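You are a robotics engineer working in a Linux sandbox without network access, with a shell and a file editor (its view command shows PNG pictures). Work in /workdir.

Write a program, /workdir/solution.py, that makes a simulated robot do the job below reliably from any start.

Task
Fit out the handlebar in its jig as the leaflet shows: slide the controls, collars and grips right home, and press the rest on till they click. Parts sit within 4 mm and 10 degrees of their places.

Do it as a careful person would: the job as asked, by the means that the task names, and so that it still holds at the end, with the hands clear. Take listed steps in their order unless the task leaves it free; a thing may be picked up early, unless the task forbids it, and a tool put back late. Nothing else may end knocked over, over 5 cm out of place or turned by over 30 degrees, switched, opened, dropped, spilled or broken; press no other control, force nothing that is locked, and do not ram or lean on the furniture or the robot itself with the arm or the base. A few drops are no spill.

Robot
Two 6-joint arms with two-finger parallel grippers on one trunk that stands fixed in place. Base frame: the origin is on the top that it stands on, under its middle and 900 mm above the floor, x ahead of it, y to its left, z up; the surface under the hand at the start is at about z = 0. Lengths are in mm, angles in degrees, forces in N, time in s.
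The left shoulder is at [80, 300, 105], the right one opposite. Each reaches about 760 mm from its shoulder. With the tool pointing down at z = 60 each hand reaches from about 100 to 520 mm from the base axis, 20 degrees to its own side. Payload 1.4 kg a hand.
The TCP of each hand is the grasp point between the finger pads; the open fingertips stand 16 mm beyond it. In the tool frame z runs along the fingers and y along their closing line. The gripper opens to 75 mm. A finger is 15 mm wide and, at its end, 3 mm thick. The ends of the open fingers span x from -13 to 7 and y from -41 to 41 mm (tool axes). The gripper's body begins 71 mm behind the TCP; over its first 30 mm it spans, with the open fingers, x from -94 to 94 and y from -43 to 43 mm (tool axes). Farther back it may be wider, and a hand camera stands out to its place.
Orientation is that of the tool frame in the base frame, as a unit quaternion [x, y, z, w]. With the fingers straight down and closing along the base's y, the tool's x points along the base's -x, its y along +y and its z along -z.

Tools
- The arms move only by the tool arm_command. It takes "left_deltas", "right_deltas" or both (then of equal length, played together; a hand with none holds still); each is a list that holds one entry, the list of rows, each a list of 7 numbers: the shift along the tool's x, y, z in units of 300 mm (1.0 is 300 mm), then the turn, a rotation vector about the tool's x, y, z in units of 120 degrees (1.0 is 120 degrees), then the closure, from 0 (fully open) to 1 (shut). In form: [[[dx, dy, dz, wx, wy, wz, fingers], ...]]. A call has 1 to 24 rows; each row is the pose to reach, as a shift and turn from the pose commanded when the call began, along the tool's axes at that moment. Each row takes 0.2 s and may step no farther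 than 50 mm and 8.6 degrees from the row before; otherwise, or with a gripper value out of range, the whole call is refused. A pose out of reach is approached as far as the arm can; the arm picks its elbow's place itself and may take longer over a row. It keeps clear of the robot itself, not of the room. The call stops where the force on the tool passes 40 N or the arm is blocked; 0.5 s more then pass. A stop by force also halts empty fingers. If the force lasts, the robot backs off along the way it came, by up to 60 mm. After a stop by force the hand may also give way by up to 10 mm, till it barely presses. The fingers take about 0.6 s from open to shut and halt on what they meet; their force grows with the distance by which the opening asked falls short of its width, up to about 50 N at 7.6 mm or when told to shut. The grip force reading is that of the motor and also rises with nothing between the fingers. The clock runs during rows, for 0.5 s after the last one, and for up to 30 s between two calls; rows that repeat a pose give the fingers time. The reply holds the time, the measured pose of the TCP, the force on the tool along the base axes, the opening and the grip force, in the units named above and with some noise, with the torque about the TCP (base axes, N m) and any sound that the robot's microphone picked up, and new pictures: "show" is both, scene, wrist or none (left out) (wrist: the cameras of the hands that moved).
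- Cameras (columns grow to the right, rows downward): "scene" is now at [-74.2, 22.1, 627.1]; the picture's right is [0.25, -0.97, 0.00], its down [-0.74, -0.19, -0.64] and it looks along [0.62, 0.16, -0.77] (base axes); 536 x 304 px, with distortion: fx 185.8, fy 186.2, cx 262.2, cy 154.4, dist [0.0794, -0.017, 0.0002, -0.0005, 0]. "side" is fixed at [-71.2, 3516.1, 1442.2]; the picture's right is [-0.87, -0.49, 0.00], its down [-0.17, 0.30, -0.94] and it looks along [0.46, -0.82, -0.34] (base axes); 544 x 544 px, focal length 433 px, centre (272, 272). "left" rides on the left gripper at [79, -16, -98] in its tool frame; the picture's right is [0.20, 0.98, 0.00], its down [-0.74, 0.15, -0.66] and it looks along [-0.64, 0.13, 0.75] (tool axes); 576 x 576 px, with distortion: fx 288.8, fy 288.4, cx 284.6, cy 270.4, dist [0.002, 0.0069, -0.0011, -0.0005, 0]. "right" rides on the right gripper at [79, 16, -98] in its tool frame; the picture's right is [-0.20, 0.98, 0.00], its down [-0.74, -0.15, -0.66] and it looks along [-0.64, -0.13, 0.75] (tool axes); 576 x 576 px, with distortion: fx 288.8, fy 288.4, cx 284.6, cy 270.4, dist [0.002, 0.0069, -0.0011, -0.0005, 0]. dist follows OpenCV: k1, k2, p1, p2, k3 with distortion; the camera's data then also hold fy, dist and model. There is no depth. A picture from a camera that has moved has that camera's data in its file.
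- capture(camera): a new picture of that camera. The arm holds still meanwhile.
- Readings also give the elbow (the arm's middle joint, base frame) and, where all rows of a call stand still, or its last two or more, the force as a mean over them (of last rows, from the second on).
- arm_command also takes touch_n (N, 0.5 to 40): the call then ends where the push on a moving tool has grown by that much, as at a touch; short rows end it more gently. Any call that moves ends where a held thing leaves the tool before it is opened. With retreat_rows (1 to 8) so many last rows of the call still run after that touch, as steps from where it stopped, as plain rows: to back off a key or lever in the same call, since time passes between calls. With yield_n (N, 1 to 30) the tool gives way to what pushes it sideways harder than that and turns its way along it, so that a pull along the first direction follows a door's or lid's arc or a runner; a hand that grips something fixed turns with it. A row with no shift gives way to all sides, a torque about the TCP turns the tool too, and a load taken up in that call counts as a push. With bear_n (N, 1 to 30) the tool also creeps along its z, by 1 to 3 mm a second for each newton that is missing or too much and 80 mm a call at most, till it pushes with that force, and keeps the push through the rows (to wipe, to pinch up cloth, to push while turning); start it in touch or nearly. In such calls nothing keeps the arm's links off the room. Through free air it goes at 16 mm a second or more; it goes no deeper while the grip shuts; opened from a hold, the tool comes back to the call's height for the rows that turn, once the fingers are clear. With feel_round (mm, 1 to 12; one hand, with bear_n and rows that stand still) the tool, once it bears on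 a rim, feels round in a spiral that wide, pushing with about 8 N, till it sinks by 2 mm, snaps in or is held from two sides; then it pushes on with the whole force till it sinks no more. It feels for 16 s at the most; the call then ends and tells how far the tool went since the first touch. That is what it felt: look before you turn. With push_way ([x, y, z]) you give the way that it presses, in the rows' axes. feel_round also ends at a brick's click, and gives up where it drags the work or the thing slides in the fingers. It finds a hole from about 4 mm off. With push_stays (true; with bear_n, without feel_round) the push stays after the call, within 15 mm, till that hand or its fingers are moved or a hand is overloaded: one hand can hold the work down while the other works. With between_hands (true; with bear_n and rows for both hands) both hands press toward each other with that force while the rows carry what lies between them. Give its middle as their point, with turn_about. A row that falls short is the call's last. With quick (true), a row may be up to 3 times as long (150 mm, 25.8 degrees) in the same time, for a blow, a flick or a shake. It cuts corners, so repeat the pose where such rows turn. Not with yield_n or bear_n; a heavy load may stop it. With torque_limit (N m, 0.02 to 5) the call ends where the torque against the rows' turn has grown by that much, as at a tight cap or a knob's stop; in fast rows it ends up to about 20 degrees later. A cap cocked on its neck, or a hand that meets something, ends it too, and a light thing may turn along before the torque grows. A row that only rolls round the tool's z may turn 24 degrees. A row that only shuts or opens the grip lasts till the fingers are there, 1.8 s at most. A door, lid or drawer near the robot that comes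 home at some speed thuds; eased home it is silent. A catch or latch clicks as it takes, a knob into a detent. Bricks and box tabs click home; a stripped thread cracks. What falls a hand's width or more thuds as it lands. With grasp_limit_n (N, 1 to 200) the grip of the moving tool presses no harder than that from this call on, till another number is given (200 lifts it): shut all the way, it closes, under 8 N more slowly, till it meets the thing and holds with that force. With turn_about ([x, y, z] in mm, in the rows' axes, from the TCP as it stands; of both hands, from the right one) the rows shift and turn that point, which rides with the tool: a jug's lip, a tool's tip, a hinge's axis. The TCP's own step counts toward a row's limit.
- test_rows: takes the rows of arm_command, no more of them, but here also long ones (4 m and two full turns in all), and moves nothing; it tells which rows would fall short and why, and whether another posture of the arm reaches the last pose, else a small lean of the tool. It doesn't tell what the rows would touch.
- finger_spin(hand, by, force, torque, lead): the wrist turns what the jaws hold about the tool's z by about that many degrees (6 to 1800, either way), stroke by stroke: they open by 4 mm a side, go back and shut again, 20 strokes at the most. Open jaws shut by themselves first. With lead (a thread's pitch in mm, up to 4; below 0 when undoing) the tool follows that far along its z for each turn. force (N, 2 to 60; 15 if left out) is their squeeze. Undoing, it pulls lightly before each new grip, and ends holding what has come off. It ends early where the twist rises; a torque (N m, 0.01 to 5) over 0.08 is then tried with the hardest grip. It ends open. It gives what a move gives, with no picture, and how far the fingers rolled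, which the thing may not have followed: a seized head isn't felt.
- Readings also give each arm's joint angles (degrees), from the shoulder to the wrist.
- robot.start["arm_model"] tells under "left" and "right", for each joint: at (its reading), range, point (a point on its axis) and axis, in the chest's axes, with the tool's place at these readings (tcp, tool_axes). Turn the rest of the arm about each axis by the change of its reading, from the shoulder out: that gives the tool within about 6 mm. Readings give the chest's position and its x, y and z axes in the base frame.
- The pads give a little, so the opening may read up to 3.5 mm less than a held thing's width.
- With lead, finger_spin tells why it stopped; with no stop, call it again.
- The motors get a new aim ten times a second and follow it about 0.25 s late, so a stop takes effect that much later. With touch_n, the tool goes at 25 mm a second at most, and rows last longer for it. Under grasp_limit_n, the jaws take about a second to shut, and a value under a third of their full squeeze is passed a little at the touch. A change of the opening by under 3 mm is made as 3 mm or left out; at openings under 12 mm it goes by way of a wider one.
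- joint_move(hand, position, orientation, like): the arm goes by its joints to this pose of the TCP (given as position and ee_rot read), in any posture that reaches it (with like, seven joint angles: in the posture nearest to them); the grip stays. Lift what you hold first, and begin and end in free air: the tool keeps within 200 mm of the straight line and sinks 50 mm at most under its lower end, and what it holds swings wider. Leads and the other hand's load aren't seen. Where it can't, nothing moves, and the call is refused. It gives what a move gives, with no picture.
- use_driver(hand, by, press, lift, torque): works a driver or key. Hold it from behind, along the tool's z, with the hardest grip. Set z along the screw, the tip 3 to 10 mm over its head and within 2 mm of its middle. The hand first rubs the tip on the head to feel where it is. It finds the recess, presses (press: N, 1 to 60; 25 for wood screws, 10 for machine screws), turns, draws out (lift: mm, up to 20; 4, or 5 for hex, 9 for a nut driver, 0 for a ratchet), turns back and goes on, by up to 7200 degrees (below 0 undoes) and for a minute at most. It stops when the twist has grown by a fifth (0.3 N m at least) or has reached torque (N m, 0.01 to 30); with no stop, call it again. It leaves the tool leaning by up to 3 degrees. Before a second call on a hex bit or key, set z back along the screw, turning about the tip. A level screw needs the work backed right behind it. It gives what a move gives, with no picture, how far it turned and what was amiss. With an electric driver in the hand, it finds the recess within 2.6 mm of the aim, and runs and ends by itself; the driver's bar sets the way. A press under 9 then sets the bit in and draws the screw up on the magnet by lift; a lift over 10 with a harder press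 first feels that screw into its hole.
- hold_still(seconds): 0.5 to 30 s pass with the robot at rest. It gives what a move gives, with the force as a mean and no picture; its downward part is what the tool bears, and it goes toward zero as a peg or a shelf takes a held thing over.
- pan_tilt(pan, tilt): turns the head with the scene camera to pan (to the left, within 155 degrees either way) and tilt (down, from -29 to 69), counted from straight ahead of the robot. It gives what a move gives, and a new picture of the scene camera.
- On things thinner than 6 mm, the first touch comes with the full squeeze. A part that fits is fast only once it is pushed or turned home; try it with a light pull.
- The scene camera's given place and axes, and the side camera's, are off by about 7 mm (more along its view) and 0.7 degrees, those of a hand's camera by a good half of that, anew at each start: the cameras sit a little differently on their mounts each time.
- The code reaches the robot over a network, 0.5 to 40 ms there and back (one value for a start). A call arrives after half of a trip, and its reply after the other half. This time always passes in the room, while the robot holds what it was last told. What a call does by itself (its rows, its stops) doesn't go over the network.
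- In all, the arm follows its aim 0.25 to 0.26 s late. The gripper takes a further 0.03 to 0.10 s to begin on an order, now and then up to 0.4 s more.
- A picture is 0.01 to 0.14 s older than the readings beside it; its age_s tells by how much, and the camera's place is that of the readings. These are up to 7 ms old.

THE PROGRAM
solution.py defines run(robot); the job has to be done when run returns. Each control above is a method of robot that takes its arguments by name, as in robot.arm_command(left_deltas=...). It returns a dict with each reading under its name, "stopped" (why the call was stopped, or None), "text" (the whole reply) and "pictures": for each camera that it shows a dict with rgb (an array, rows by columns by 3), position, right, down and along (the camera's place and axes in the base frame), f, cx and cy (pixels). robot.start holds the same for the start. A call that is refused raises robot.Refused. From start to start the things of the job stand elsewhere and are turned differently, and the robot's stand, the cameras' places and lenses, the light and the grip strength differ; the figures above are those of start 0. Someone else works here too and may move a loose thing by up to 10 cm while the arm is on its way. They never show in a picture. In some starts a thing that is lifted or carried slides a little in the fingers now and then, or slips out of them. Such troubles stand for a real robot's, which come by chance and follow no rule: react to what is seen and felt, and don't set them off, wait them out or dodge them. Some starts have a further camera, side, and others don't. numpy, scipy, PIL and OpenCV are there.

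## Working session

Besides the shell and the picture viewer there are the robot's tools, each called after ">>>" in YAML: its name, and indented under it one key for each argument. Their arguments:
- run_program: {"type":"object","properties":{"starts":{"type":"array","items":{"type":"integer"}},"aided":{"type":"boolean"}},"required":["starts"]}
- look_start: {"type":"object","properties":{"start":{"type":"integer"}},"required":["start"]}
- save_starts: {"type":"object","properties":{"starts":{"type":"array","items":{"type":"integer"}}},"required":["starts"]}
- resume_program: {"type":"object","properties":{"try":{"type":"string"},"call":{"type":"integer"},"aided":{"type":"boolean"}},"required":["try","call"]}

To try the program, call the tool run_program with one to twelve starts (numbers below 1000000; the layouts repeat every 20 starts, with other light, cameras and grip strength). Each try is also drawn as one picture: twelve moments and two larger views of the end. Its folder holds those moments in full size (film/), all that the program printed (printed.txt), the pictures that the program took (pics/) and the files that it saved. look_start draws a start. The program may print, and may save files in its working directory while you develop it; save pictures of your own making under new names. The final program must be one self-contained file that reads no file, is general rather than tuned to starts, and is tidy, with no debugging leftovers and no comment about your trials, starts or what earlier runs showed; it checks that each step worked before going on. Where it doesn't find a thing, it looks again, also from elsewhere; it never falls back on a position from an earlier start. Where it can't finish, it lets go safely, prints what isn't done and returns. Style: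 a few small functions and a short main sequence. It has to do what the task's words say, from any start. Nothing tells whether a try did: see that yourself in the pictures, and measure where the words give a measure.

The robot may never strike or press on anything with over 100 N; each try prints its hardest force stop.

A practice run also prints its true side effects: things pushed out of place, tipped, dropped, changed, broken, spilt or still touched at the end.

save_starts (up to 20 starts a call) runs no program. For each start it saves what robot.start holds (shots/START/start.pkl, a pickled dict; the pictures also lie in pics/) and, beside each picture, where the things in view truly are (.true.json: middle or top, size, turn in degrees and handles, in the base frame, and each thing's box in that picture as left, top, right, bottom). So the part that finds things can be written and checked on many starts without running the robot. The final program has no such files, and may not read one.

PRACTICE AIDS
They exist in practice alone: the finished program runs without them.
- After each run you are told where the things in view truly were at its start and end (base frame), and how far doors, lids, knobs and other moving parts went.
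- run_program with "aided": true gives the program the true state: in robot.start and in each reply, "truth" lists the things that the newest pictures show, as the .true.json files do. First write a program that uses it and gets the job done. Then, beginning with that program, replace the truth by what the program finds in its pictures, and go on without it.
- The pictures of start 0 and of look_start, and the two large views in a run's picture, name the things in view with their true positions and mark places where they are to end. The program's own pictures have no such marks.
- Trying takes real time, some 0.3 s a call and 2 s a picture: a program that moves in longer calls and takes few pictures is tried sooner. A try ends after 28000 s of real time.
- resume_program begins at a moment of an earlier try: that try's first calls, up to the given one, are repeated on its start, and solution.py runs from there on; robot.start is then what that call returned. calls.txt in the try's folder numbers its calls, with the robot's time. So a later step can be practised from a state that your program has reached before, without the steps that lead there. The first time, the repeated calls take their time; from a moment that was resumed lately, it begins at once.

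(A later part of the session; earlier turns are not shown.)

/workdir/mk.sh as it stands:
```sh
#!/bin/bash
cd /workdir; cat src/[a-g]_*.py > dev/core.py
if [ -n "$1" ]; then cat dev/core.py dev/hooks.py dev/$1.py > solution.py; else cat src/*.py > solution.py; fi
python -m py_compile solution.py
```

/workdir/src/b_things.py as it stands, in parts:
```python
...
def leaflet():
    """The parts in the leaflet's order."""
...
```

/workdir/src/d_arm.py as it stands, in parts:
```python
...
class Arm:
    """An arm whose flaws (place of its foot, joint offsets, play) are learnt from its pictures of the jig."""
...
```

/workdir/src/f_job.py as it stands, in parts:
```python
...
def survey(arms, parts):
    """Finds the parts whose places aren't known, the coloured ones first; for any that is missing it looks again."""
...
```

```bash
cd /workdir; cat src/f_job.py src/g_main.py
```

```text
# ---------------------------------------------------------------- moving among the things

HOVER = 32           # height over its hold from which the hand comes down on a part
LOOKOUTS = [(-25, 170, 81, -75, 30), (-30, 100, 111, -10, 22), (-20, 230, 96, 0, 20)]


def station(arm, x, y, z, yaw, lean):
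    """A pose of the tool; y and yaw count toward the arm's own side."""
    return pose((x, y * arm.outward, z)) @ pointing(yaw * arm.outward, lean)


def obstacles(parts, but):
    return cKDTree(np.concatenate([carry(T, shape.skin) for shape, T in scenery(parts, but)]))


def clearances(arm, tools, opening, tree):
    """For each tool pose the least gap, up to 20 mm, between the hand with what it holds and anything else."""
    solids = hand(opening) + [(CAMERA, arm.mount)] + ([(arm.held.shape, arm.hold)] if arm.held else [])
    points = np.concatenate([carry(T, shape.skin[::7 if shape is PALM else 2]) for shape, T in solids])
    points = np.array([carry(T, points) for T in tools])
    height = points[..., 2] - MAT
    gaps = tree.query(points, distance_upper_bound=20)[0], height, AHEAD + height / 5 - points[..., 0]
    return np.min(gaps, axis=(0, 2)).clip(max=20)


def travel(arm, goal, parts):
    """Takes the tool to the goal by the first way that is clear: direct, or up, over and down."""
    def over(q, height, ahead):
        T = arm.tool(q)
        return arm.joints(pose((min(T[0, 3], ahead), T[1, 3], max(T[2, 3], height)), T[:3, :3]), q)
    end, tree, ways = arm.joints(goal), obstacles(parts, arm.held), []
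    for height, ahead in [(height, x) for height in (MAT, -20, 20, 50, 80, 110) for x in (AHEAD, 70)]:
        stops = [arm.q, over(arm.q, height, ahead), over(end, height, ahead), end]
        path = np.concatenate([arm.line(first, last) for first, last in zip(stops, stops[1:])])
        tools = np.array([arm.tool(q) for q in path])
        gaps = clearances(arm, tools, max(arm.opening, arm.asked), tree)
        wanted = np.min([gaps[i] + norm(tools[:, :3, 3] - tools[i, :3, 3], axis=1) / 4 for i in (0, -1)], 0).clip(max=18)
        ways.append((np.maximum(wanted - 1 - gaps, 0).sum(), gaps, path))
        if ways[-1][0] == 0:
            break
    _, gaps, path = min(ways, key=lambda way: way[0])
    if gaps.min() < min(gaps[0], gaps[-1], 8) - 3:
        raise Setback("there is no clear way for the hand")
    arm.follow(path, np.where(gaps < 17, 12, 30))


def withdraw(arm):
    arm.move(shifted(arm.tool(), UP * 25 - arm.tool()[:3, 2] * 15))


def park(arms, parts):
    for arm in arms:
        goal = arm.base @ station(arm, 230, 340, 180, -20, 20)
        if not arm.held and norm(between(arm.tool(), goal)[:3]) > 30:
            travel(arm, goal, parts)


# ---------------------------------------------------------------- finding everything

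def locate(arm):
    """Looks for the jig from high up, from one place after another. Returns the view that shows it."""
    arm.move(arm.base @ station(arm, 230, 300, 190, 0, 20), pace=25)
    for y in (50, 170, -40, 290):
        arm.move(arm.base @ station(arm, 215, y, 205, -20, 25), pace=30)
        view = View(arm)
        find_jig(arm, view)
        if arm.located:
            see_jig(arm, view, [])
            return view
    raise Setback("the jig is not to be seen")


def tour(arm, parts, aside=0):
    views = [] if arm.located else [locate(arm)]
    for x, y, *rest in LOOKOUTS:
        travel(arm, station(arm, x + aside, y + aside, *rest), parts)
        views.append(look(arm, parts))
    park([arm], parts)
    return views


def survey(arms, parts):
    """Finds the parts whose places aren't known, the coloured ones first; for any that is missing it looks again."""
    views = []
    for aside in (0, 35):
        views += [view for arm in arms for view in tour(arm, parts, aside)]
        for part in sorted(parts, key=lambda part: np.ptp(part.colours[0]) < 0.1):
            if part.pose is None and not find(part, views, parts, 0) and aside:
                find(part, views, parts, 180)
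        if all(part.pose is not None for part in parts):
            return


# ---------------------------------------------------------------- picking

def plan_hold(arm, part, parts):
    """The hold, its width and the part's final pose that leave the most room at both ends, and a view of the part."""
    def room(T, away, opening, force):
        leeway = min(arm.leeway(T, force), arm.leeway(shifted(T, away))) - 2
        return min(leeway, clearances(arm, [T, shifted(T, away)], min(opening, OPEN), tree).min()) if leeway > 0 else 0

    def in_view(T):
        eye = inv(T @ arm.mount)
        blockers = [(shape, eye @ at) for shape, at in scenery(parts, part)]
        return 1 - hidden(carry(eye @ part.pose, part.shape.skin[::5]), blockers).mean()
    tree, plans, part.pose = obstacles(parts, part), [], part.levelled()
    for rank, (hold, width) in enumerate(part.holds):
        first = min(room(part.pose @ hold, UP * HOVER, width + 16, np.zeros(3)), 7)
        first *= in_view(shifted(part.pose @ hold, UP * HOVER)) * (0.2 + in_view(part.pose @ hold))
        for spin in range(0, 360, 30) if part.round and first > 0 else [0]:
            home = part.home @ turn("z", spin)
            second = min(room(home @ hold, -part.way * (part.entry + 15), width + 6, part.way * 30 * part.clicks), 5)
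            if first > 0 and second > 0:
                plans.append((np.log(first * second) - rank / len(part.holds) / 2 - (spin > 0), hold, width, home))
    if not plans:
        raise Setback(f"there is no room to take the {part.name}")
    return max(plans, key=lambda plan: plan[0])[1:]


def reach_for(arm, part, hold, parts):
    """Brings the open fingers round the part. They come down only once they are seen to be right above it."""
    travel(arm, shifted(part.pose @ hold, UP * HOVER), parts)
    for _ in range(3):
        if not see_part(arm, part, part.levelled(), part.unsure(7, 10), parts):
            part.pose = part.pose if part.engaged() else None
            raise Setback(f"the {part.name} is not where it was")
        above = shifted(part.pose @ hold, UP * HOVER)
        off = norm(between(arm.tool(), above)[:3])
        if off > 2.5:
            arm.move(above, pace=6)
        if off < 10:
            break
    for attempt in range(3):
        arm.move(part.pose @ hold, pace=6, shake=1.3 * (attempt > 1))
        see_part(arm, part, part.levelled(), part.unsure(2.5, 3), parts)
        if norm(between(arm.tool(), part.pose @ hold)[:3]) < 2:
            break


def pick(arm, part, parts):
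    hold, arm.width, part.home = plan_hold(arm, part, parts)
    arm.asked = min(arm.width + 16, OPEN)
    reach_for(arm, part, hold, parts)
    arm.grip(0, grasp_limit_n=7 if part.soft else 200)
    if abs(arm.opening - arm.width + 1.5) > 4:
        raise Setback(f"the fingers missed the {part.name}")
    arm.held, arm.hold = part, inv(arm.tool()) @ part.pose
    arm.hold[1, 3] = inv(hold)[1, 3]
    if not part.engaged():
        part.taken_at = part.pose
        arm.move(shifted(arm.tool(), UP * HOVER))
    look(arm, parts)


# ---------------------------------------------------------------- fitting

def align(arm, target, parts):
    """Brings the held part to the target in free air, by eye."""
    part = arm.held
    for attempt in range(4):
        arm.move(target @ inv(arm.hold), pace=6, shake=1.5 * (attempt > 0))
        look(arm, parts)
        miss = carry(part.pose, part.nose) - carry(target, part.nose)
        if norm(np.cross(miss, part.way)) < 1 and norm(between(part.pose, target)[3:]) < 0.035:
            return


def pushing(arm, target, force, pace, shake=0.0):
    """The course that takes the held part toward the target, pushing with this force."""
    return {arm: arm.course(arm.way_to(target @ inv(arm.hold)), pace, force, shake)}


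def thread(arm, part, parts, attempt):
    """Puts the held part over the bar's end; later attempts aim a little to each side."""
    aside = [(0, 0, 0), (0, 0, 0), (0, 0, 1.5), (0, 0, -1.5), (1.5, 0, 0), (-1.5, 0, 0)][attempt]
    align(arm, shifted(part.before_home(part.entry + 7), aside), parts)
    play(pushing(arm, shifted(part.before_home(max(part.entry - 4, 1)), aside), 2 * part.way, 6, shake=1.6), wait=2)


def insert(arm, part, parts, attempt):
    """Dips a corner of the held part past the socket's rim, draws it against the rim's wall and sets the part level."""
    def dipped(corner):
        slope, nose = np.minimum(1.5 / foot, 0.1) * corner, carry(part.home, part.nose)
        return pose(nose + UP * (RIM - 1.5)) @ twist((0, 0, 0, -slope[1], slope[0], 0)) @ pose(-nose) @ part.home

    def room(corner):
        T = shifted(dipped(corner), UP * 6) @ inv(arm.hold)
        return min(arm.leeway(T) - 3, clearances(arm, [T], arm.opening, tree)[0])
    foot, tree = part.shape.skin[part.shape.skin[:, 2] < part.nose[2] + 0.1, :2].max(0), obstacles(parts, part)
    corner = sorted([(1, 1), (1, -1), (-1, 1), (-1, -1)], key=room, reverse=True)[attempt % 4]
    T, wall = dipped(corner), np.r_[corner, 0] * (-1 if part.shape is COVER else 1)
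    align(arm, shifted(T, UP * 11 - 2 * wall), parts)
    play(pushing(arm, shifted(T, -2 * wall), -UP, 3), wait=1)
    play(pushing(arm, shifted(T, wall), 2.2 * wall - 2 * UP, 4, shake=1.5))
    play(pushing(arm, part.before_home(1.2), wall - 4 * UP, 3, shake=1.6), wait=1)


def engage(arm, part, parts):
    """Gets the held part on the bar or into its socket."""
    travel(arm, part.before_home(part.entry + 20) @ inv(arm.hold), parts)
    look(arm, parts)
    for attempt in range(6):
        (thread if part.on_bar else insert)(arm, part, parts, attempt)
        look(arm, parts)
        if part.engaged():
            return
    raise Setback(f"the {part.name} does not go on")


def slide(arm, part, parts):
    """Slides the held part along the bar till it is home, pushing harder where it sticks."""
    force = 2
    while force < 13:
        left = part.shortfall()
        goal = max(left - (14 if left > part.entry - 10 else 48), 0)
        force = force if goal else max(force, 5)
        play(pushing(arm, part.before_home(goal), force * part.way, 8, shake=1.5 * (force > 2)), wait=2)
        look(arm, parts)
        if not goal and part.shortfall() < 1.8:
            return
        if not goal or part.shortfall() > (left + goal) / 2:
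            force += 2.5
    if not part.seated():
        raise Setback(f"the {part.name} sticks on the bar")


def clicked(step):
    return sum(part.heard for part in step) >= sum(part.clicks for part in step)


def press(arms, step):
    """Presses the held parts harder and harder till they click. Two hands take turns, one backing the other."""
    for force, backing in ((11, 5), (16, 10), (21, 15), (25, 19), (36, 24), (42, 24)):
        for leader in arms:
            if not clicked(step):
                forces = {arm: (force if arm is leader else backing) * arm.held.way for arm in arms}
                with suppress(Setback):
                    play({arm: arm.course([arm.q], 5 if force < 30 else 20, forces[arm]) for arm in arms}, wait=2)


def ease(arms):
    """Takes the strain off the arms but for a light push, so that they stay put when the fingers open."""
    play({arm: pushing(arm, arm.held.home, 2 * arm.held.way, 12)[arm] for arm in arms}, wait=2)


def let_go(arm, parts):
    """Opens the fingers, draws back, and looks whether the part sits in its place."""
    arm.grip(arm.width + 7)
    part, arm.held = arm.held, None
    withdraw(arm)
    part.fitted = see_part(arm, part, part.home, doubt(2, 4), parts) and part.seated()


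def fit(arms, step, parts):
    """Fits the parts of a step, one for each of these arms, going on from wherever they are."""
    for arm, part in zip(arms, step):
        if not arm.held:
            pick(arm, part, parts)
        if not part.engaged():
            engage(arm, part, parts)
    if part.clicks:
        press(arms, step)
    else:
        slide(arm, part, parts)
    ease(arms)
    if part.on_bar and not clicked(step):
        raise Setback("the end caps have not clicked")
    for arm in arms:
        let_go(arm, parts)
    if not clicked(step) or not all(part.fitted for part in step):
        part.fitted = False
        raise Setback(f"the {part.name} is not home")


# ---------------------------------------------------------------- the job

def hand_for(part, arms):
    """The arm that holds the part, else the one at its end of the bar, else the one on whose side it lies."""
    side = -part.way[1] if part.on_bar else carry(inv(arms[0].base), part.pose[:3, 3])[1]
    return max(arms, key=lambda arm: (arm.held is part, arm.outward * side))


def recover(arm, parts):
    """Frees the hand after a setback. It keeps hold of a part, and stays where that part is already on."""
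    play({arm: arm.course([arm.q], 15)}, wait=1)
    if arm.held:
        with suppress(Setback):
            look(arm, parts)
    if not arm.held:
        arm.grip(max(arm.asked, arm.width + 10))
    if not (arm.held and arm.held.engaged()):
        withdraw(arm)


def persist(arms, step, parts):
    """Does one step, and after a setback goes on from how things stand. Returns whether it is done."""
    team = []
    for _ in range(6):
        try:
            for arm in team:
                recover(arm, parts)
            if any(part.pose is None for part in step):
                park(arms, parts)
                survey([arm for arm in arms if not arm.held], parts)
            if any(part.pose is None for part in step):
                print(f"The {step[0].name} is not to be found.")
                return False
            team = [hand_for(part, arms) for part in step]
            park([arm for arm in arms if arm not in team], parts)
            fit(team, step, parts)
            return True
        except Setback as setback:
            print(f"Setback: {setback}.")
    return False


def put_away(arm, parts):
    """Frees the hand of a part that could not be fitted: it stays on the jig, or goes back to where it lay."""
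    recover(arm, parts)
    if arm.held and not arm.held.engaged():
        travel(arm, shifted(arm.held.taken_at, UP * HOVER) @ inv(arm.hold), parts)
        align(arm, shifted(arm.held.taken_at, UP * 15), parts)
        arm.move(arm.held.taken_at @ inv(arm.hold), pace=4)
    if arm.held:
        arm.grip(arm.width + 7)
        arm.held = None
        withdraw(arm)


def inspect(arms, parts):
    """Looks once more whether each fitted part still sits in its place."""
    views = [view for arm in arms for view in tour(arm, parts)]
    for part in filter(lambda part: part.fitted, parts):
        things = scenery(parts, part)
        view = max(views, key=lambda view: view.shown(part.shape, part.home, things))
        part.pose, quality = view.measure(part.shape, part.home, doubt(2, 4), things)
        part.fitted = quality > 0.4 and part.seated()


def run(robot):
    arms, parts = [Arm(robot, side) for side in ("right", "left")], leaflet()
    try:
        survey(arms, parts)
        if not all(persist(arms, step, parts) for step in steps(parts)):
            for arm in arms:
                put_away(arm, parts)
        park(arms, parts)
        inspect(arms, parts)
    except Setback as setback:
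        print(f"Giving up: {setback}.")
    missing = [part.name for part in parts if not part.fitted]
    print("Not fitted: " + ", ".join(missing) if missing else "All parts are fitted.")
```

```bash
cd /workdir; cat dev/hooks.py dev/full.py; ls dev; ls runs
```

```text
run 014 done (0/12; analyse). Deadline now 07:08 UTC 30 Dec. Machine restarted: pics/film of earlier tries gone
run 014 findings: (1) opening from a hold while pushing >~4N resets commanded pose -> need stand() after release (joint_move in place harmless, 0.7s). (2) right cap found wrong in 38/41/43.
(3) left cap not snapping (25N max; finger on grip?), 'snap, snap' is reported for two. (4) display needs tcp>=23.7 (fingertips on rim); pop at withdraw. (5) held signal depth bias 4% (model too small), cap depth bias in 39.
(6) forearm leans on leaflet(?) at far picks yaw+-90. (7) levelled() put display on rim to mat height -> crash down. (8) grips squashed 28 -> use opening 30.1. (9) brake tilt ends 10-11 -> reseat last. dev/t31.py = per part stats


# ================= dev hooks
import pickle, time, traceback
np.set_printoptions(precision=1, suppress=True, linewidth=220)
LOG = open('log.txt', 'w'); REC = []; FITS = []; CALL = [0]; LAST = {'r': {}}; ARMS = {}; TRUTH = {}
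_print = print
def log(*a): _print(f'[{CALL[0]}]', *a, file=LOG, flush=True)
SHAPES = {id(v): k for k, v in list(globals().items()) if isinstance(v, Shape)}; SHAPES.update({id(v): k for k, v in FINGERS.items()})
class Spy:
    def __init__(s, robot): s.robot, s.start, s.Refused = robot, robot.start, robot.Refused
    def __getattr__(s, name):
        def call(**kw):
            CALL[0] += 1
            t = time.time(); r = getattr(s.robot, name)(**kw); LAST['r'] = r; r['wall'] = (t, time.time())
            r['aims'] = {k: (a.aim.copy(), a.sag.copy()) for k, a in ARMS.items()}
            REC.append((name, kw, {k: ({c: {a: b for a, b in p.items() if a != 'rgb'} for c, p in v.items()} if k == 'pictures' else v) for k, v in r.items()}))
            extra = [l for l in r['text'].split('\n') if l.strip() and not l.startswith(('time', 'left_', 'right_', 'chest', 'head pan', 'left joints', 'right joints', 'stops so far'))]
            if extra or name != 'arm_command': log('TEXT', name[:5], ' | '.join(extra)[:130], 'F', r['left_force'], r['right_force'])
            if CALL[0] % 100 == 0: dump()
            return r
        return call
_init = Arm.__init__
def init(s, robot, side): _init(s, robot, side); ARMS[side] = s
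Arm.__init__ = init
_fit = Picture.fit
def fit_(s, group, guess, spread, others):
    out = _fit(s, group, guess, spread, others); nm = lambda g: [(SHAPES.get(id(a), 'GRIP'), T) for a, T in g]
    if not LAST.get('finding'): FITS.append(dict(call=CALL[0], group=nm(group), guess=guess, spread=spread, others=nm(others), out=out))
    return out
Picture.fit = fit_
def v6(T):
    v = between(np.eye(4), T); return np.r_[v[:3], np.degrees(v[3:])]
def truth(part):
    key = part.name.split()[-1]
    c = [t for t in LAST['r'].get('truth') or [] if key in t['name'] and (key not in ('grip', 'display') or t['name'].split()[-1] == key)]
    c.sort(key=lambda t: norm(np.array(t['centre']) - [250, 70, 94] - part.pose[:3, 3]))
    if not c: return ''
    sk = carry(part.pose, part.shape.skin); mid = (sk.min(0) + sk.max(0)) / 2
    return f"true-est {np.array(c[0]['centre']) - [250, 70, 94] - mid} yaw {c[0]['yaw']} tilt {c[0]['tilt']}"
def tell(arm, part, tag):
    qs = ' '.join(('j' if f['group'][0][0] == 'JIG' else '') + '%d' % (100 * f['out'][2]) for f in FITS[-5:] if f['call'] == CALL[0])
    rel = np.r_[part.pose[:3, 3] - part.home[:3, 3], v6(pose(R=part.pose[:3, :3] @ part.home[:3, :3].T))[3:]]
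    log(f"{tag} {part.name} q {qs} rel", rel, 'tcp', carry(inv(part.pose), arm.tool()[:3, 3]), 'f', arm.force, 'op', arm.opening, truth(part))
def wrap(name, after=None, before=None):
    f = globals()[name]
    def g(*a, **k):
        if before: before(*a, **k)
        try: out = f(*a, **k)
        except Setback as e: log('SETBACK in', name, e); raise
        if after: after(out, *a, **k)
        return out
    globals()[name] = g
wrap('see_held', lambda out, arm, *a: tell(arm, arm.held, 'held'))
wrap('see_part', lambda out, arm, part, *a: tell(arm, part, 'seen' if out else 'UNSEEN'))
def found(out, part, *a):
    LAST['finding'] = False
    if not out: return log('MISSING', part.name)
    e = min((part.pose[:2, 3] - np.subtract(v, (250, 70)) for k, v in KNOWN.items() if k == part.name or 'signal' in k and 'signal' in part.name), key=norm)
    log('found', part.name, e, round((heading(part.pose) - heading(part.home) + 180) % 360 - 180))
wrap('find', found, lambda *a: LAST.update(finding=True))
wrap('plan_hold', lambda out, arm, part, parts: log('PLAN', part.name, arm.side, 't', LAST['r'].get('time'), 'lean', round(np.degrees(np.arccos(-out[0][2, 2]))), 'yaw', [round(np.degrees(np.arctan2(-T[0, 1], T[1, 1]))) for T in (part.pose @ out[0], out[2] @ out[0])], out[1]))
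for _n in ('pick', 'thread', 'slide', 'press', 'let_go', 'insert', 'recover', 'survey', 'park', 'inspect', 'put_away'):
    if _n in globals(): wrap(_n, None, None if _n == 'park' else lambda *a, _n=_n: log('>>', _n))
def inspected(out, arms, parts):
    for p in parts:
        if p.pose is not None: log('FINAL', p.name, p.fitted, p.heard, np.r_[p.pose[:3, 3] - p.home[:3, 3], v6(pose(R=p.pose[:3, :3] @ p.home[:3, :3].T))[3:]])
wrap('inspect', inspected)
def print(*a):
    log('PRINT', *a)
    if not str(a[0]).startswith('Setback'): _print(*a)
def dump():
    pickle.dump(dict(rec=REC, fits=FITS), open('rec.pkl', 'wb'))
KNOWN = {'light switch': (386, 102), 'bell': (378, 212), 'throttle': (320, -200), 'brake lever': (290, 292), 'right collar': (240, -204), 'left collar': (240, 308), 'right grip': (382, -254),
         'left grip': (382, 358), 'right end cap': (240, -252), 'left end cap': (240, 356), 'display': (378, 158), 'cover': (308, -276), 'key': (360, -174), 'lamp': (379, 267), 'right signal': (336, -142), 'left signal': (388, -142)}
main = globals().get('run')
def run(robot):
    t0 = time.process_time()
    try: experiment(Spy(robot))
    except Exception: log(traceback.format_exc()); _print(traceback.format_exc()[-200:])
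    log('END cpu', time.process_time() - t0, 'time', LAST['r'].get('time')); dump()
def which(robot): return int(round(robot.start['left_position'][2] * 10 + robot.start['right_position'][2] * 10))
def experiment(robot): main(robot)
ba.py
ba1.pkl
ba2.pkl
ba3.pkl
cam1.pkl
cam2.pkl
cams3.pkl
core.py
crop.py
dry.py
e1.py
e2.py
e3.py
e4.py
e5.py
e6.py
ex1.py
ex2.py
ex3.py
ex4.py
fing.pkl
fing.py
full.py
hooks.py
jl.py
jq.py
lg.sh
lib0.py
m0.png
m1.png
model0.py
model1.py
montage.py
o.png
o2.png
rp.py
s0_left.png
s0_right.png
s0_scene.png
s10_left.png
s10_right.png
s10_scene.png
s11_left.png
s11_right.png
s11_scene.png
s12_left.png
s12_right.png
s12_scene.png
s13_left.png
s13_right.png
s13_scene.png
s14_left.png
s14_right.png
s14_scene.png
s15_left.png
s15_right.png
s15_scene.png
s16_left.png
s16_right.png
s16_scene.png
s17_left.png
s17_right.png
s17_scene.png
s18_left.png
s18_right.png
s18_scene.png
s19_left.png
s19_right.png
s19_scene.png
s1_left.png
s1_right.png
s1_scene.png
s2_left.png
s2_right.png
s2_scene.png
s3_left.png
s3_right.png
s3_scene.png
s4_left.png
s4_right.png
s4_scene.png
s5_left.png
s5_right.png
s5_scene.png
s6_left.png
s6_right.png
s6_scene.png
s7_left.png
s7_right.png
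s7_scene.png
s8_left.png
s8_right.png
s8_scene.png
s9_left.png
s9_right.png
s9_scene.png
sim.py
smoke.py
src_v1
src_v2
sv
t1.py
t10.py
t11.py
t12.py
t13.py
t14.py
t15.py
t16.py
t17.py
t18.py
t19.py
t2.py
t20.py
t21.py
t22.py
t23.py
t24.py
t25.py
t26.py
t27.py
t28.py
t29.py
t3.py
t30.py
t31.py
t32.py
t4.py
t5.py
t6.py
t7.py
t8.py
t9.py
tools.py
view.py
vis.py
002_start1
003_start0
004_start0
005_start0
005_start3
006_start0
007_start0
007_start2
007_start5
008_start0
008_start2
009_start0
009_start2
010_start0
010_start1
010_start2
010_start3
011_start10
011_start11
011_start12
011_start13
011_start14
011_start15
011_start16
011_start4
011_start6
011_start7
011_start8
011_start9
012_start20
012_start21
012_start22
012_start23
012_start24
012_start25
012_start26
012_start27
012_start28
012_start29
012_start30
012_start31
013_start32
013_start33
013_start34
013_start35
013_start36
013_start37
013_start38
013_start39
013_start40
013_start41
013_start42
013_start43
014_start32
014_start33
014_start34
014_start35
014_start36
014_start37
014_start38
014_start39
014_start40
014_start41
014_start42
014_start43
```

```bash
cd /workdir; cat dev/sim.py dev/smoke.py; cat dev/lg.sh; cat dev/t31.py
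```

```text
# offline kinematic stand-in: perfect arm, no pictures; checks planning only.  usage: sim.py exp [start]
import pickle,time,sys,os
os.chdir('/tmp')
exec(open('/workdir/dev/core.py').read())
class R:
    start=pickle.load(open('/workdir/shots/%s/start.pkl'%(sys.argv[2] if len(sys.argv)>2 else 0),'rb')); Refused=Exception
_course=Arm.course; ROWS=[0]; N=[0]
def course(s,path,pace,force=np.zeros(3),shake=0):
    c=_course(s,path,pace,force,shake); s.next=np.array(path[-1]); P=[s.chain(a)[0] for a in [s.aim,*c]]; ROWS[0]+=len(c)+5; N[0]+=1+len(c)//22
    st=np.array([between(A,B) for A,B in zip(P,P[1:])]); assert norm(st[:,:3],axis=1).max()<50 and norm(st[:,3:],axis=1).max()<0.15,st
    m=np.degrees(np.minimum(c-s.limits[:,0],s.limits[:,1]-c).min(0))
    if m.min()<0.1: print('   AT LIMIT',m,force)
    if norm(force)==36 and VERB: print('   36N load deg',np.degrees(s.load(s.next,force)),'margin',m)
    if np.ndim(pace) and VERB: print('   travel',s.side,len(c),'rows top',max(s.tool(q)[2,3] for q in path).round(),'to',s.tool(s.next)[:3,3],round(s.leeway(s.tool(s.next))))
    s.f=norm(force); return c
Arm.course=course; VERB='-v' in sys.argv
def play(courses,wait=0,**o):
    for a,c in courses.items():
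        a.aim=c[-1]; a.q=getattr(a,'next',a.q); a.opening=a.asked or a.width-1.5
        if a.held and getattr(a,'f',0)>=30: a.held.heard=1
class View:
    def __init__(s,arm): ROWS[0]+=4; N[0]+=1
    def measure(s,shape,guess,*a): return guess,1
    def shown(s,*a): return 1
def see_jig(*a): pass
def find_jig(arm,view): arm.base=pose((-250,-70,TABLE)); arm.located=True
def find(p,*a): p.pose=pose(np.r_[np.subtract(KNOWN[p.name],(250,70)),0],p.home[:3,:3])@p.lying; return True
exec(open('/workdir/dev/hooks.py').read()); exec(open(f'/workdir/dev/{sys.argv[1]}.py').read())
def log(*a):
    if a[0] in('PLAN','SETBACK in'): _print('t%.0f n%d'%(ROWS[0]*0.2,N[0]),*a)
t0=time.time(); experiment(R); print('sim s',ROWS[0]*0.2,'calls',N[0],'cpu',time.time()-t0)
# runs solution.py against a fake robot that replays start readings: catches hook errors only
import pickle,os,sys,numpy as np
os.chdir('/tmp')
g={'__name__':'sol'}; exec(open('/workdir/solution.py').read(),g)
st=pickle.load(open('/workdir/shots/0/start.pkl','rb'))
class R:
    start=st
    class Refused(Exception): pass
    def arm_command(s,**k): return dict(st,stopped=None,text='time: 1\nfoo')
    def joint_move(s,**k): return dict(st,stopped=None,text='time: 1\nfoo')
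g['run'](R()); print(open('/tmp/log.txt').read()[-1500:] if os.path.exists('/tmp/log.txt') else '')
#!/bin/bash
# lg.sh run lo hi [step]
awk -v lo=$2 -v hi=$3 '{n=$1; gsub(/[][]/,"",n); if (n+0>=lo && n+0<=hi) print}' /workdir/runs/$1/log.txt | grep -v -E "survey|TEXT stops so far: [0-9]+$" | sed 's/light switch/switch/; s/brake lever/brake/; s/right /R/; s/left /L/; s/  */ /g; s/\[ /[/g; s/true-est/d/; s/\.0 tilt/ t/; s/yaw //' | cut -c1-${W:-190}
# per part: attempts, opening at thread, true-est errors at last look before each first thread/insert push, time taken
import re,sys,collections,glob,numpy as np
T=collections.defaultdict(list)
for d in sorted(glob.glob(f'/workdir/runs/{sys.argv[1]}_*/log.txt')):
    L=open(d).read().split('\n'); part=None; n=collections.Counter(); D={}; OP={}; pk={}; last=None
    for i,l in enumerate(L):
        m=re.match(r'\[(\d+)\] PLAN (.*) (left|right) t',l)
        if m: part=m[2]
        m=re.match(r'\[(\d+)\] (held|seen) (.*) q .* op ([\d.]+) true-est \[(.*)\]',l)
        if m:
            v=np.array(m[5].split(),float)
            if m[2]=='seen' and part not in D: pk[part]=v
            if m[2]=='held' and n[part]==1 and part not in D: D[part]=v; OP[part]=m[4]
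        if '>> thread' in l or '>> insert' in l: n[part]+=1
    for p in D: T[p].append((d[-10:-8],n[p],OP[p],D[p],pk.get(p)))
for p,v in T.items():
    E=np.array([x[3] for x in v]); P=np.array([x[4] for x in v]); f=lambda a:'%4.1f %4.1f %4.1f'%tuple(a)
    print('%-13s tries %-26s'%(p,' '.join(str(x[1]) for x in v)),'d',f(np.median(E,0)),'sd',f(E.std(0)),'| pick',f(np.median(P,0)),'sd',f(P.std(0)), ' '.join(x[2] for x in v) if 'grip' in p else '')
```

View /workdir/start0/pics/000_scene.png

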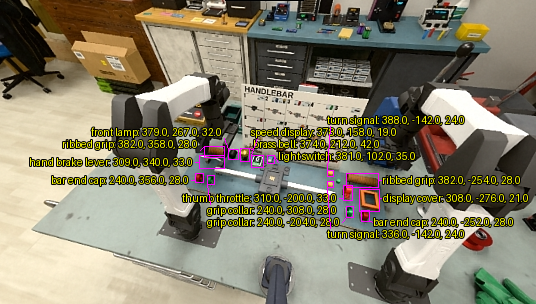

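```bash
cd /workdir; cp -r src dev/src_v3; cat > dev/sv.py <<'E'
def experiment(robot):
    arms, parts = [Arm(robot, side) for side in ("right", "left")], leaflet()
    survey(arms, parts)
E
./mk.sh sv; cat dev/t18.py; cat dev/t32.py; cat dev/rp.py
```

```text
# offline test of the finder on recorded surveys
import sys,time,pickle; args=sys.argv[1:]; sys.argv=['x']; exec(open('/workdir/dev/rp.py').read().split("if __name__")[0]); np.set_printoptions(precision=1)
exec([l for l in open('dev/hooks.py').read().split('def known_setup')[0].split('def dump')[1].split('\n',2)[2:]][0])
ORDER=eval(args[0])
for n in map(int,args[1:]):
    t0=time.time(); R=Run(f'011_start{n}')
    class robot: start=pickle.load(open(f'shots/{n}/start.pkl','rb'))
    parts=leaflet(); views=[]; out=[]
    for side,base in (('left',0),('right',10)):
        arm=Arm(robot,side)
        for c in ORDER:
            def play(*a,**k):
                arm.note(R.rec[base+c-1][2]); return dict(pictures={side:R.shot(base+c)})
            v=View(arm)
            if not arm.located: find_jig(arm,v); out.append(f'{side} {arm.located} {arm.base[:2,3]} {heading(arm.base):.0f}')
            if arm.located:
                q=arm.learn(v,scenery([]),v.hand); v.camera=arm.tool()@arm.mount; views.append(v); out.append('%.2f'%q)
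    print(n,*out)
    res=[]
    for p in sorted(parts,key=lambda p:np.ptp(p.colours[0])<0.1):
        if not find(p,views,parts): res.append(f'{p.name} MISSING'); continue
        e=min((p.pose[:2,3]-np.subtract(v,(250,70)) for k,v in KNOWN.items() if k==p.name or 'signal' in k and 'signal' in p.name),key=norm)
        dy=(heading(p.pose)-heading(p.home)+180)%360-180
        res.append(f'{p.name.split()[-1][:4]} {norm(e):.0f}'+(f'/{dy:.0f}' if abs(dy)>4 and p.shape not in (KEY,SIGNAL) else '')+('!!!' if norm(e)>8 else ''))
    print('    ',*res,'t %.0f'%(time.time()-t0))
import sys; sys.argv=sys.argv[:1]
exec(open('/workdir/dev/rp.py').read().split("if __name__")[0])
J=[0,1,3,4,5,6]; out=[]
for d in sorted(glob.glob('/workdir/runs/01[24]*/rec.pkl')):
    D=pickle.load(open(d,'rb')); rec,fits=D['rec'],D['fits']
    mounts=[inv(f['out'][0]) for f in fits if f['group'][0][0] in (1,-1)]
    for f in fits:
        nm=f['group'][0][0]
        if nm not in ('SIGNAL','DISPLAY','LAMP','SWITCH','BELL','GRIP') : continue
        n,k,r=rec[f['call']-1]
        if not r.get('pictures'): continue
        side=list(r['pictures'])[0]
        jig=[T for a,T in f['others'] if a=='JIG']
        if not jig or r[side+'_position'][0]<350 or r[side+'_position'][2]>75 or r[side+'_gripper_force']>5: continue
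        tool=inv(jig[0])@inv(mounts[side=='left']); q5=r[side+'_joint angles'][6]
        L=tool@pose((-44,0,0))@turn('z',q5 if side=='left' else -q5); p=carry(L,(-39.5,0,-166.3)); ax=-L[:3,0]
        nrm=unit(np.array([-1,0,0.2])); gap=(p-(AHEAD,0,MAT))@nrm
        hit=any('leant' in rec[c][2]['text'] for c in range(f['call']-3,f['call']-1))
        out.append((gap,-ax@nrm,hit,d[14:25],f['call'],nm,p))
out.sort(key=lambda o:o[0])
for nm in ('DISPLAY','SWITCH','BELL','LAMP'): print(nm,' '.join('%.0f/%.2f%s'%(o[0],o[1],'!'*o[2]) for o in [o for o in out if o[5]==nm][:24]))
# helpers for recorded runs: Run(name).shot(call) / .picture(call) / .fits ; CLI: rp.py out scale cols [-f] run:call[:x0,y0,x1,y1] ...
import pickle,sys,os,glob
exec(open('/workdir/dev/core.py').read()); np.set_printoptions(precision=1,suppress=True,linewidth=220)
def v6(T):
    v = between(np.eye(4), T); return np.r_[v[:3], np.degrees(v[3:])]
def shapes(g): return [((FINGERS[n] if n in FINGERS else globals()[n]),T) for n,T in g if n is not None]
class Run:
    def __init__(s,name):
        s.dir=f'/workdir/runs/{name}'; d=pickle.load(open(s.dir+'/rec.pkl','rb')); s.rec,s.fits=d['rec'],d['fits']
        files=sorted((f for f in glob.glob(s.dir+'/pics/*.png') if not os.path.basename(f).startswith('000')),key=lambda f:(int(os.path.basename(f).split('_')[0]),f))
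        calls=[(i+1,c) for i,(n,k,r) in enumerate(s.rec) for c in sorted(r.get('pictures') or {})]
        s.files=dict(zip(calls,files)); s.side={i:c for i,c in calls}
        if len(calls)!=len(files): print('pics',len(files),'calls',len(calls))
    def shot(s,call,side=None):
        side=side or s.side[call]; return dict(s.rec[call-1][2]['pictures'][side],rgb=cv2.imread(s.files[call,side])[...,::-1].copy())
    def picture(s,call,side=None): return Picture(s.shot(call,side))
def overlay(P,items,sc,box=None):
    x0,y0,x1,y1=box or (0,0,*P.size); im=cv2.resize(P.rgb[y0:y1,x0:x1,::-1],None,fx=sc,fy=sc,interpolation=cv2.INTER_CUBIC)
    for group,T,others,col in items:
        pts,_=P.visible(group,T,others)
        for u,v in (P.project(carry(T,pts))-(x0,y0)+0.5)*sc: cv2.circle(im,(int(u),int(v)),0 if sc<1.5 else 1,col,-1)
    return im[::-1,::-1].copy()
def sheet(out,ims,cols):
    H=max(i.shape[0] for i in ims); W=max(i.shape[1] for i in ims); ims=[cv2.copyMakeBorder(i,0,H-i.shape[0],0,W-i.shape[1],0) for i in ims]
    while len(ims)%cols: ims.append(np.zeros_like(ims[0]))
    cv2.imwrite(out,np.vstack([np.hstack(ims[r:r+cols]) for r in range(0,len(ims),cols)]))
if __name__=='__main__':
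    a=sys.argv[1:]; fit='-f' in a; a=[x for x in a if x!='-f']; runs={}; ims=[]; box=None
    for spec in a[3:]:
        p=spec.split(':')
        if p[0]: name=p[0]
        R=runs.get(name) or runs.setdefault(name,Run(name)); call=int(p[1])
        if len(p)>2: box=tuple(map(int,p[2].split(',')))
        items=[(shapes(f['group']),f['out'][0],shapes(f['others']),(0,255,255) if f['group'][0][0]=='JIG' else (255,0,255)) for f in R.fits if f['call']==call and fit]
        im=overlay(R.picture(call),items,float(a[1]),box); cv2.putText(im,f'{name[-2:]}:{call}',(3,14),0,0.5,(0,255,255),1); ims.append(im)
    sheet(a[0],ims,int(a[2]))
```

>>> run_program:
  starts: [38,41,43]

```text
start 38: the program ran to its end; ended at 42 s after 20 calls; force stops 0; side effects: none; picture: runs/015_start38/film.png
truly, at the start (base frame, mm): brass bell middle [374.0, 212.0, 42.0], turned -90.0 degrees; hand brake lever middle [309.0, 340.0, 33.0], turned -90.0 degrees; light switch middle [381.0, 102.0, 35.0], turned -90.0 degrees; thumb throttle middle [310.0, -200.0, 33.0], turned -90.0 degrees; grip collar middle [240.0, 308.0, 28.0], turned 162.0 degrees; ribbed grip middle [382.0, 358.0, 28.0], turned 180.0 degrees; grip collar middle [240.0, -204.0, 28.0], turned -5.0 degrees; ribbed grip middle [382.0, -254.0, 28.0], turned -180.0 degrees; bar end cap middle [240.0, 356.0, 28.0], turned 174.0 degrees; bar end cap middle [240.0, -252.0, 28.0], turned 174.0 degrees; speed display middle [378.0, 158.0, 19.0], turned -90.0 degrees; display cover middle [308.0, -276.0, 21.0], turned -90.0 degrees; power key middle [360.0, -174.0, 20.0], turned -90.0 degrees; front lamp middle [379.0, 267.0, 32.0], turned -90.0 degrees; turn signal middle [336.0, -142.0, 24.0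], turned -90.0 degrees; turn signal middle [388.0, -142.0, 24.0], turned -90.0 degrees
truly, at the end (base frame, mm): brass bell middle [374.0, 212.0, 42.0], turned -90.0 degrees; hand brake lever middle [309.0, 340.0, 33.0], turned -90.0 degrees; light switch middle [381.0, 102.0, 35.0], turned -90.0 degrees; thumb throttle middle [310.0, -200.0, 33.0], turned -90.0 degrees; grip collar middle [240.0, 308.0, 28.0], turned 162.0 degrees; ribbed grip middle [382.0, 358.0, 28.0], turned 180.0 degrees; grip collar middle [240.0, -204.0, 28.0], turned -5.0 degrees; ribbed grip middle [382.0, -254.0, 28.0], turned -180.0 degrees; bar end cap middle [240.0, 356.0, 28.0], turned 174.0 degrees; bar end cap middle [240.0, -252.0, 28.0], turned 174.0 degrees; speed display middle [378.0, 158.0, 19.0], turned -90.0 degrees; display cover middle [308.0, -276.0, 21.0], turned -90.0 degrees; power key middle [360.0, -174.0, 20.0], turned -90.0 degrees; front lamp middle [379.0, 267.0, 32.0], turned -90.0 degrees; turn signal middle [336.0, -142.0, 24.0], turned -90.0 degrees; turn signal middle [388.0, -142.0, 24.0], turned -90.0 degrees

start 41: the program ran to its end; ended at 42 s after 20 calls; force stops 0; side effects: none; picture: runs/015_start41/film.png
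truly, at the start (base frame, mm): brass bell middle [374.0, 212.0, 42.0], turned -90.0 degrees; hand brake lever middle [309.0, 340.0, 33.0], turned -90.0 degrees; light switch middle [381.0, 102.0, 35.0], turned -90.0 degrees; thumb throttle middle [310.0, -200.0, 33.0], turned -90.0 degrees; grip collar middle [240.0, 308.0, 28.0], turned 162.0 degrees; ribbed grip middle [382.0, 358.0, 28.0], turned 180.0 degrees; grip collar middle [240.0, -204.0, 28.0], turned -5.0 degrees; ribbed grip middle [382.0, -254.0, 28.0], turned -180.0 degrees; bar end cap middle [240.0, 356.0, 28.0], turned 174.0 degrees; bar end cap middle [240.0, -252.0, 28.0], turned 174.0 degrees; speed display middle [378.0, 158.0, 19.0], turned -90.0 degrees; display cover middle [308.0, -276.0, 21.0], turned -90.0 degrees; power key middle [360.0, -174.0, 20.0], turned -90.0 degrees; front lamp middle [379.0, 267.0, 32.0], turned -90.0 degrees; turn signal middle [336.0, -142.0, 24.0], turned -90.0 degrees; turn signal middle [388.0, -142.0, 24.0], turned -90.0 degrees
truly, at the end (base frame, mm): brass bell middle [374.0, 212.0, 42.0], turned -90.0 degrees; hand brake lever middle [309.0, 340.0, 33.0], turned -90.0 degrees; light switch middle [381.0, 102.0, 35.0], turned -90.0 degrees; thumb throttle middle [310.0, -200.0, 33.0], turned -90.0 degrees; grip collar middle [240.0, 308.0, 28.0], turned 162.0 degrees; ribbed grip middle [382.0, 358.0, 28.0], turned 180.0 degrees; grip collar middle [240.0, -204.0, 28.0], turned -5.0 degrees; ribbed grip middle [382.0, -254.0, 28.0], turned -180.0 degrees; bar end cap middle [240.0, 356.0, 28.0], turned 174.0 degrees; bar end cap middle [240.0, -252.0, 28.0], turned 174.0 degrees; speed display middle [378.0, 158.0, 19.0], turned -90.0 degrees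; display cover middle [308.0, -276.0, 21.0], turned -90.0 degrees; power key middle [360.0, -174.0, 20.0], turned -90.0 degrees; front lamp middle [379.0, 267.0, 32.0], turned -90.0 degrees; turn signal middle [336.0, -142.0, 24.0], turned -90.0 degrees; turn signal middle [388.0, -142.0, 24.0], turned -90.0 degrees

start 43: the program ran to its end; ended at 42 s after 20 calls; force stops 0; side effects: none; picture: runs/015_start43/film.png
truly, at the start (base frame, mm): brass bell middle [374.0, 212.0, 42.0], turned -90.0 degrees; hand brake lever middle [309.0, 340.0, 33.0], turned -90.0 degrees; light switch middle [381.0, 102.0, 35.0], turned -90.0 degrees; thumb throttle middle [310.0, -200.0, 33.0], turned -90.0 degrees; grip collar middle [240.0, 308.0, 28.0], turned 162.0 degrees; ribbed grip middle [382.0, 358.0, 28.0], turned 180.0 degrees; grip collar middle [240.0, -204.0, 28.0], turned -5.0 degrees; ribbed grip middle [382.0, -254.0, 28.0], turned -180.0 degrees; bar end cap middle [240.0, 356.0, 28.0], turned 174.0 degrees; bar end cap middle [240.0, -252.0, 28.0], turned 174.0 degrees; speed display middle [378.0, 158.0, 19.0], turned -90.0 degrees; display cover middle [308.0, -276.0, 21.0], turned -90.0 degrees; power key middle [360.0, -174.0, 20.0], turned -90.0 degrees; front lamp middle [379.0, 267.0, 32.0], turned -90.0 degrees; turn signal middle [336.0, -142.0, 24.0], turned -90.0 degrees; turn signal middle [388.0, -142.0, 24.0], turned -90.0 degrees
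truly, at the end (base frame, mm): brass bell middle [374.0, 212.0, 42.0], turned -90.0 degrees; hand brake lever middle [309.0, 340.0, 33.0], turned -90.0 degrees; light switch middle [381.0, 102.0, 35.0], turned -90.0 degrees; thumb throttle middle [310.0, -200.0, 33.0], turned -90.0 degrees; grip collar middle [240.0, 308.0, 28.0], turned 162.0 degrees; ribbed grip middle [382.0, 358.0, 28.0], turned 180.0 degrees; grip collar middle [240.0, -204.0, 28.0], turned -5.0 degrees; ribbed grip middle [382.0, -254.0, 28.0], turned -180.0 degrees; bar end cap middle [240.0, 356.0, 28.0], turned 174.0 degrees; bar end cap middle [240.0, -252.0, 28.0], turned 174.0 degrees; speed display middle [378.0, 158.0, 19.0], turned -90.0 degrees; display cover middle [308.0, -276.0, 21.0], turned -90.0 degrees; power key middle [360.0, -174.0, 20.0], turned -90.0 degrees; front lamp middle [379.0, 267.0, 32.0], turned -90.0 degrees; turn signal middle [336.0, -142.0, 24.0], turned -90.0 degrees; turn signal middle [388.0, -142.0, 24.0], turned -90.0 degrees
```

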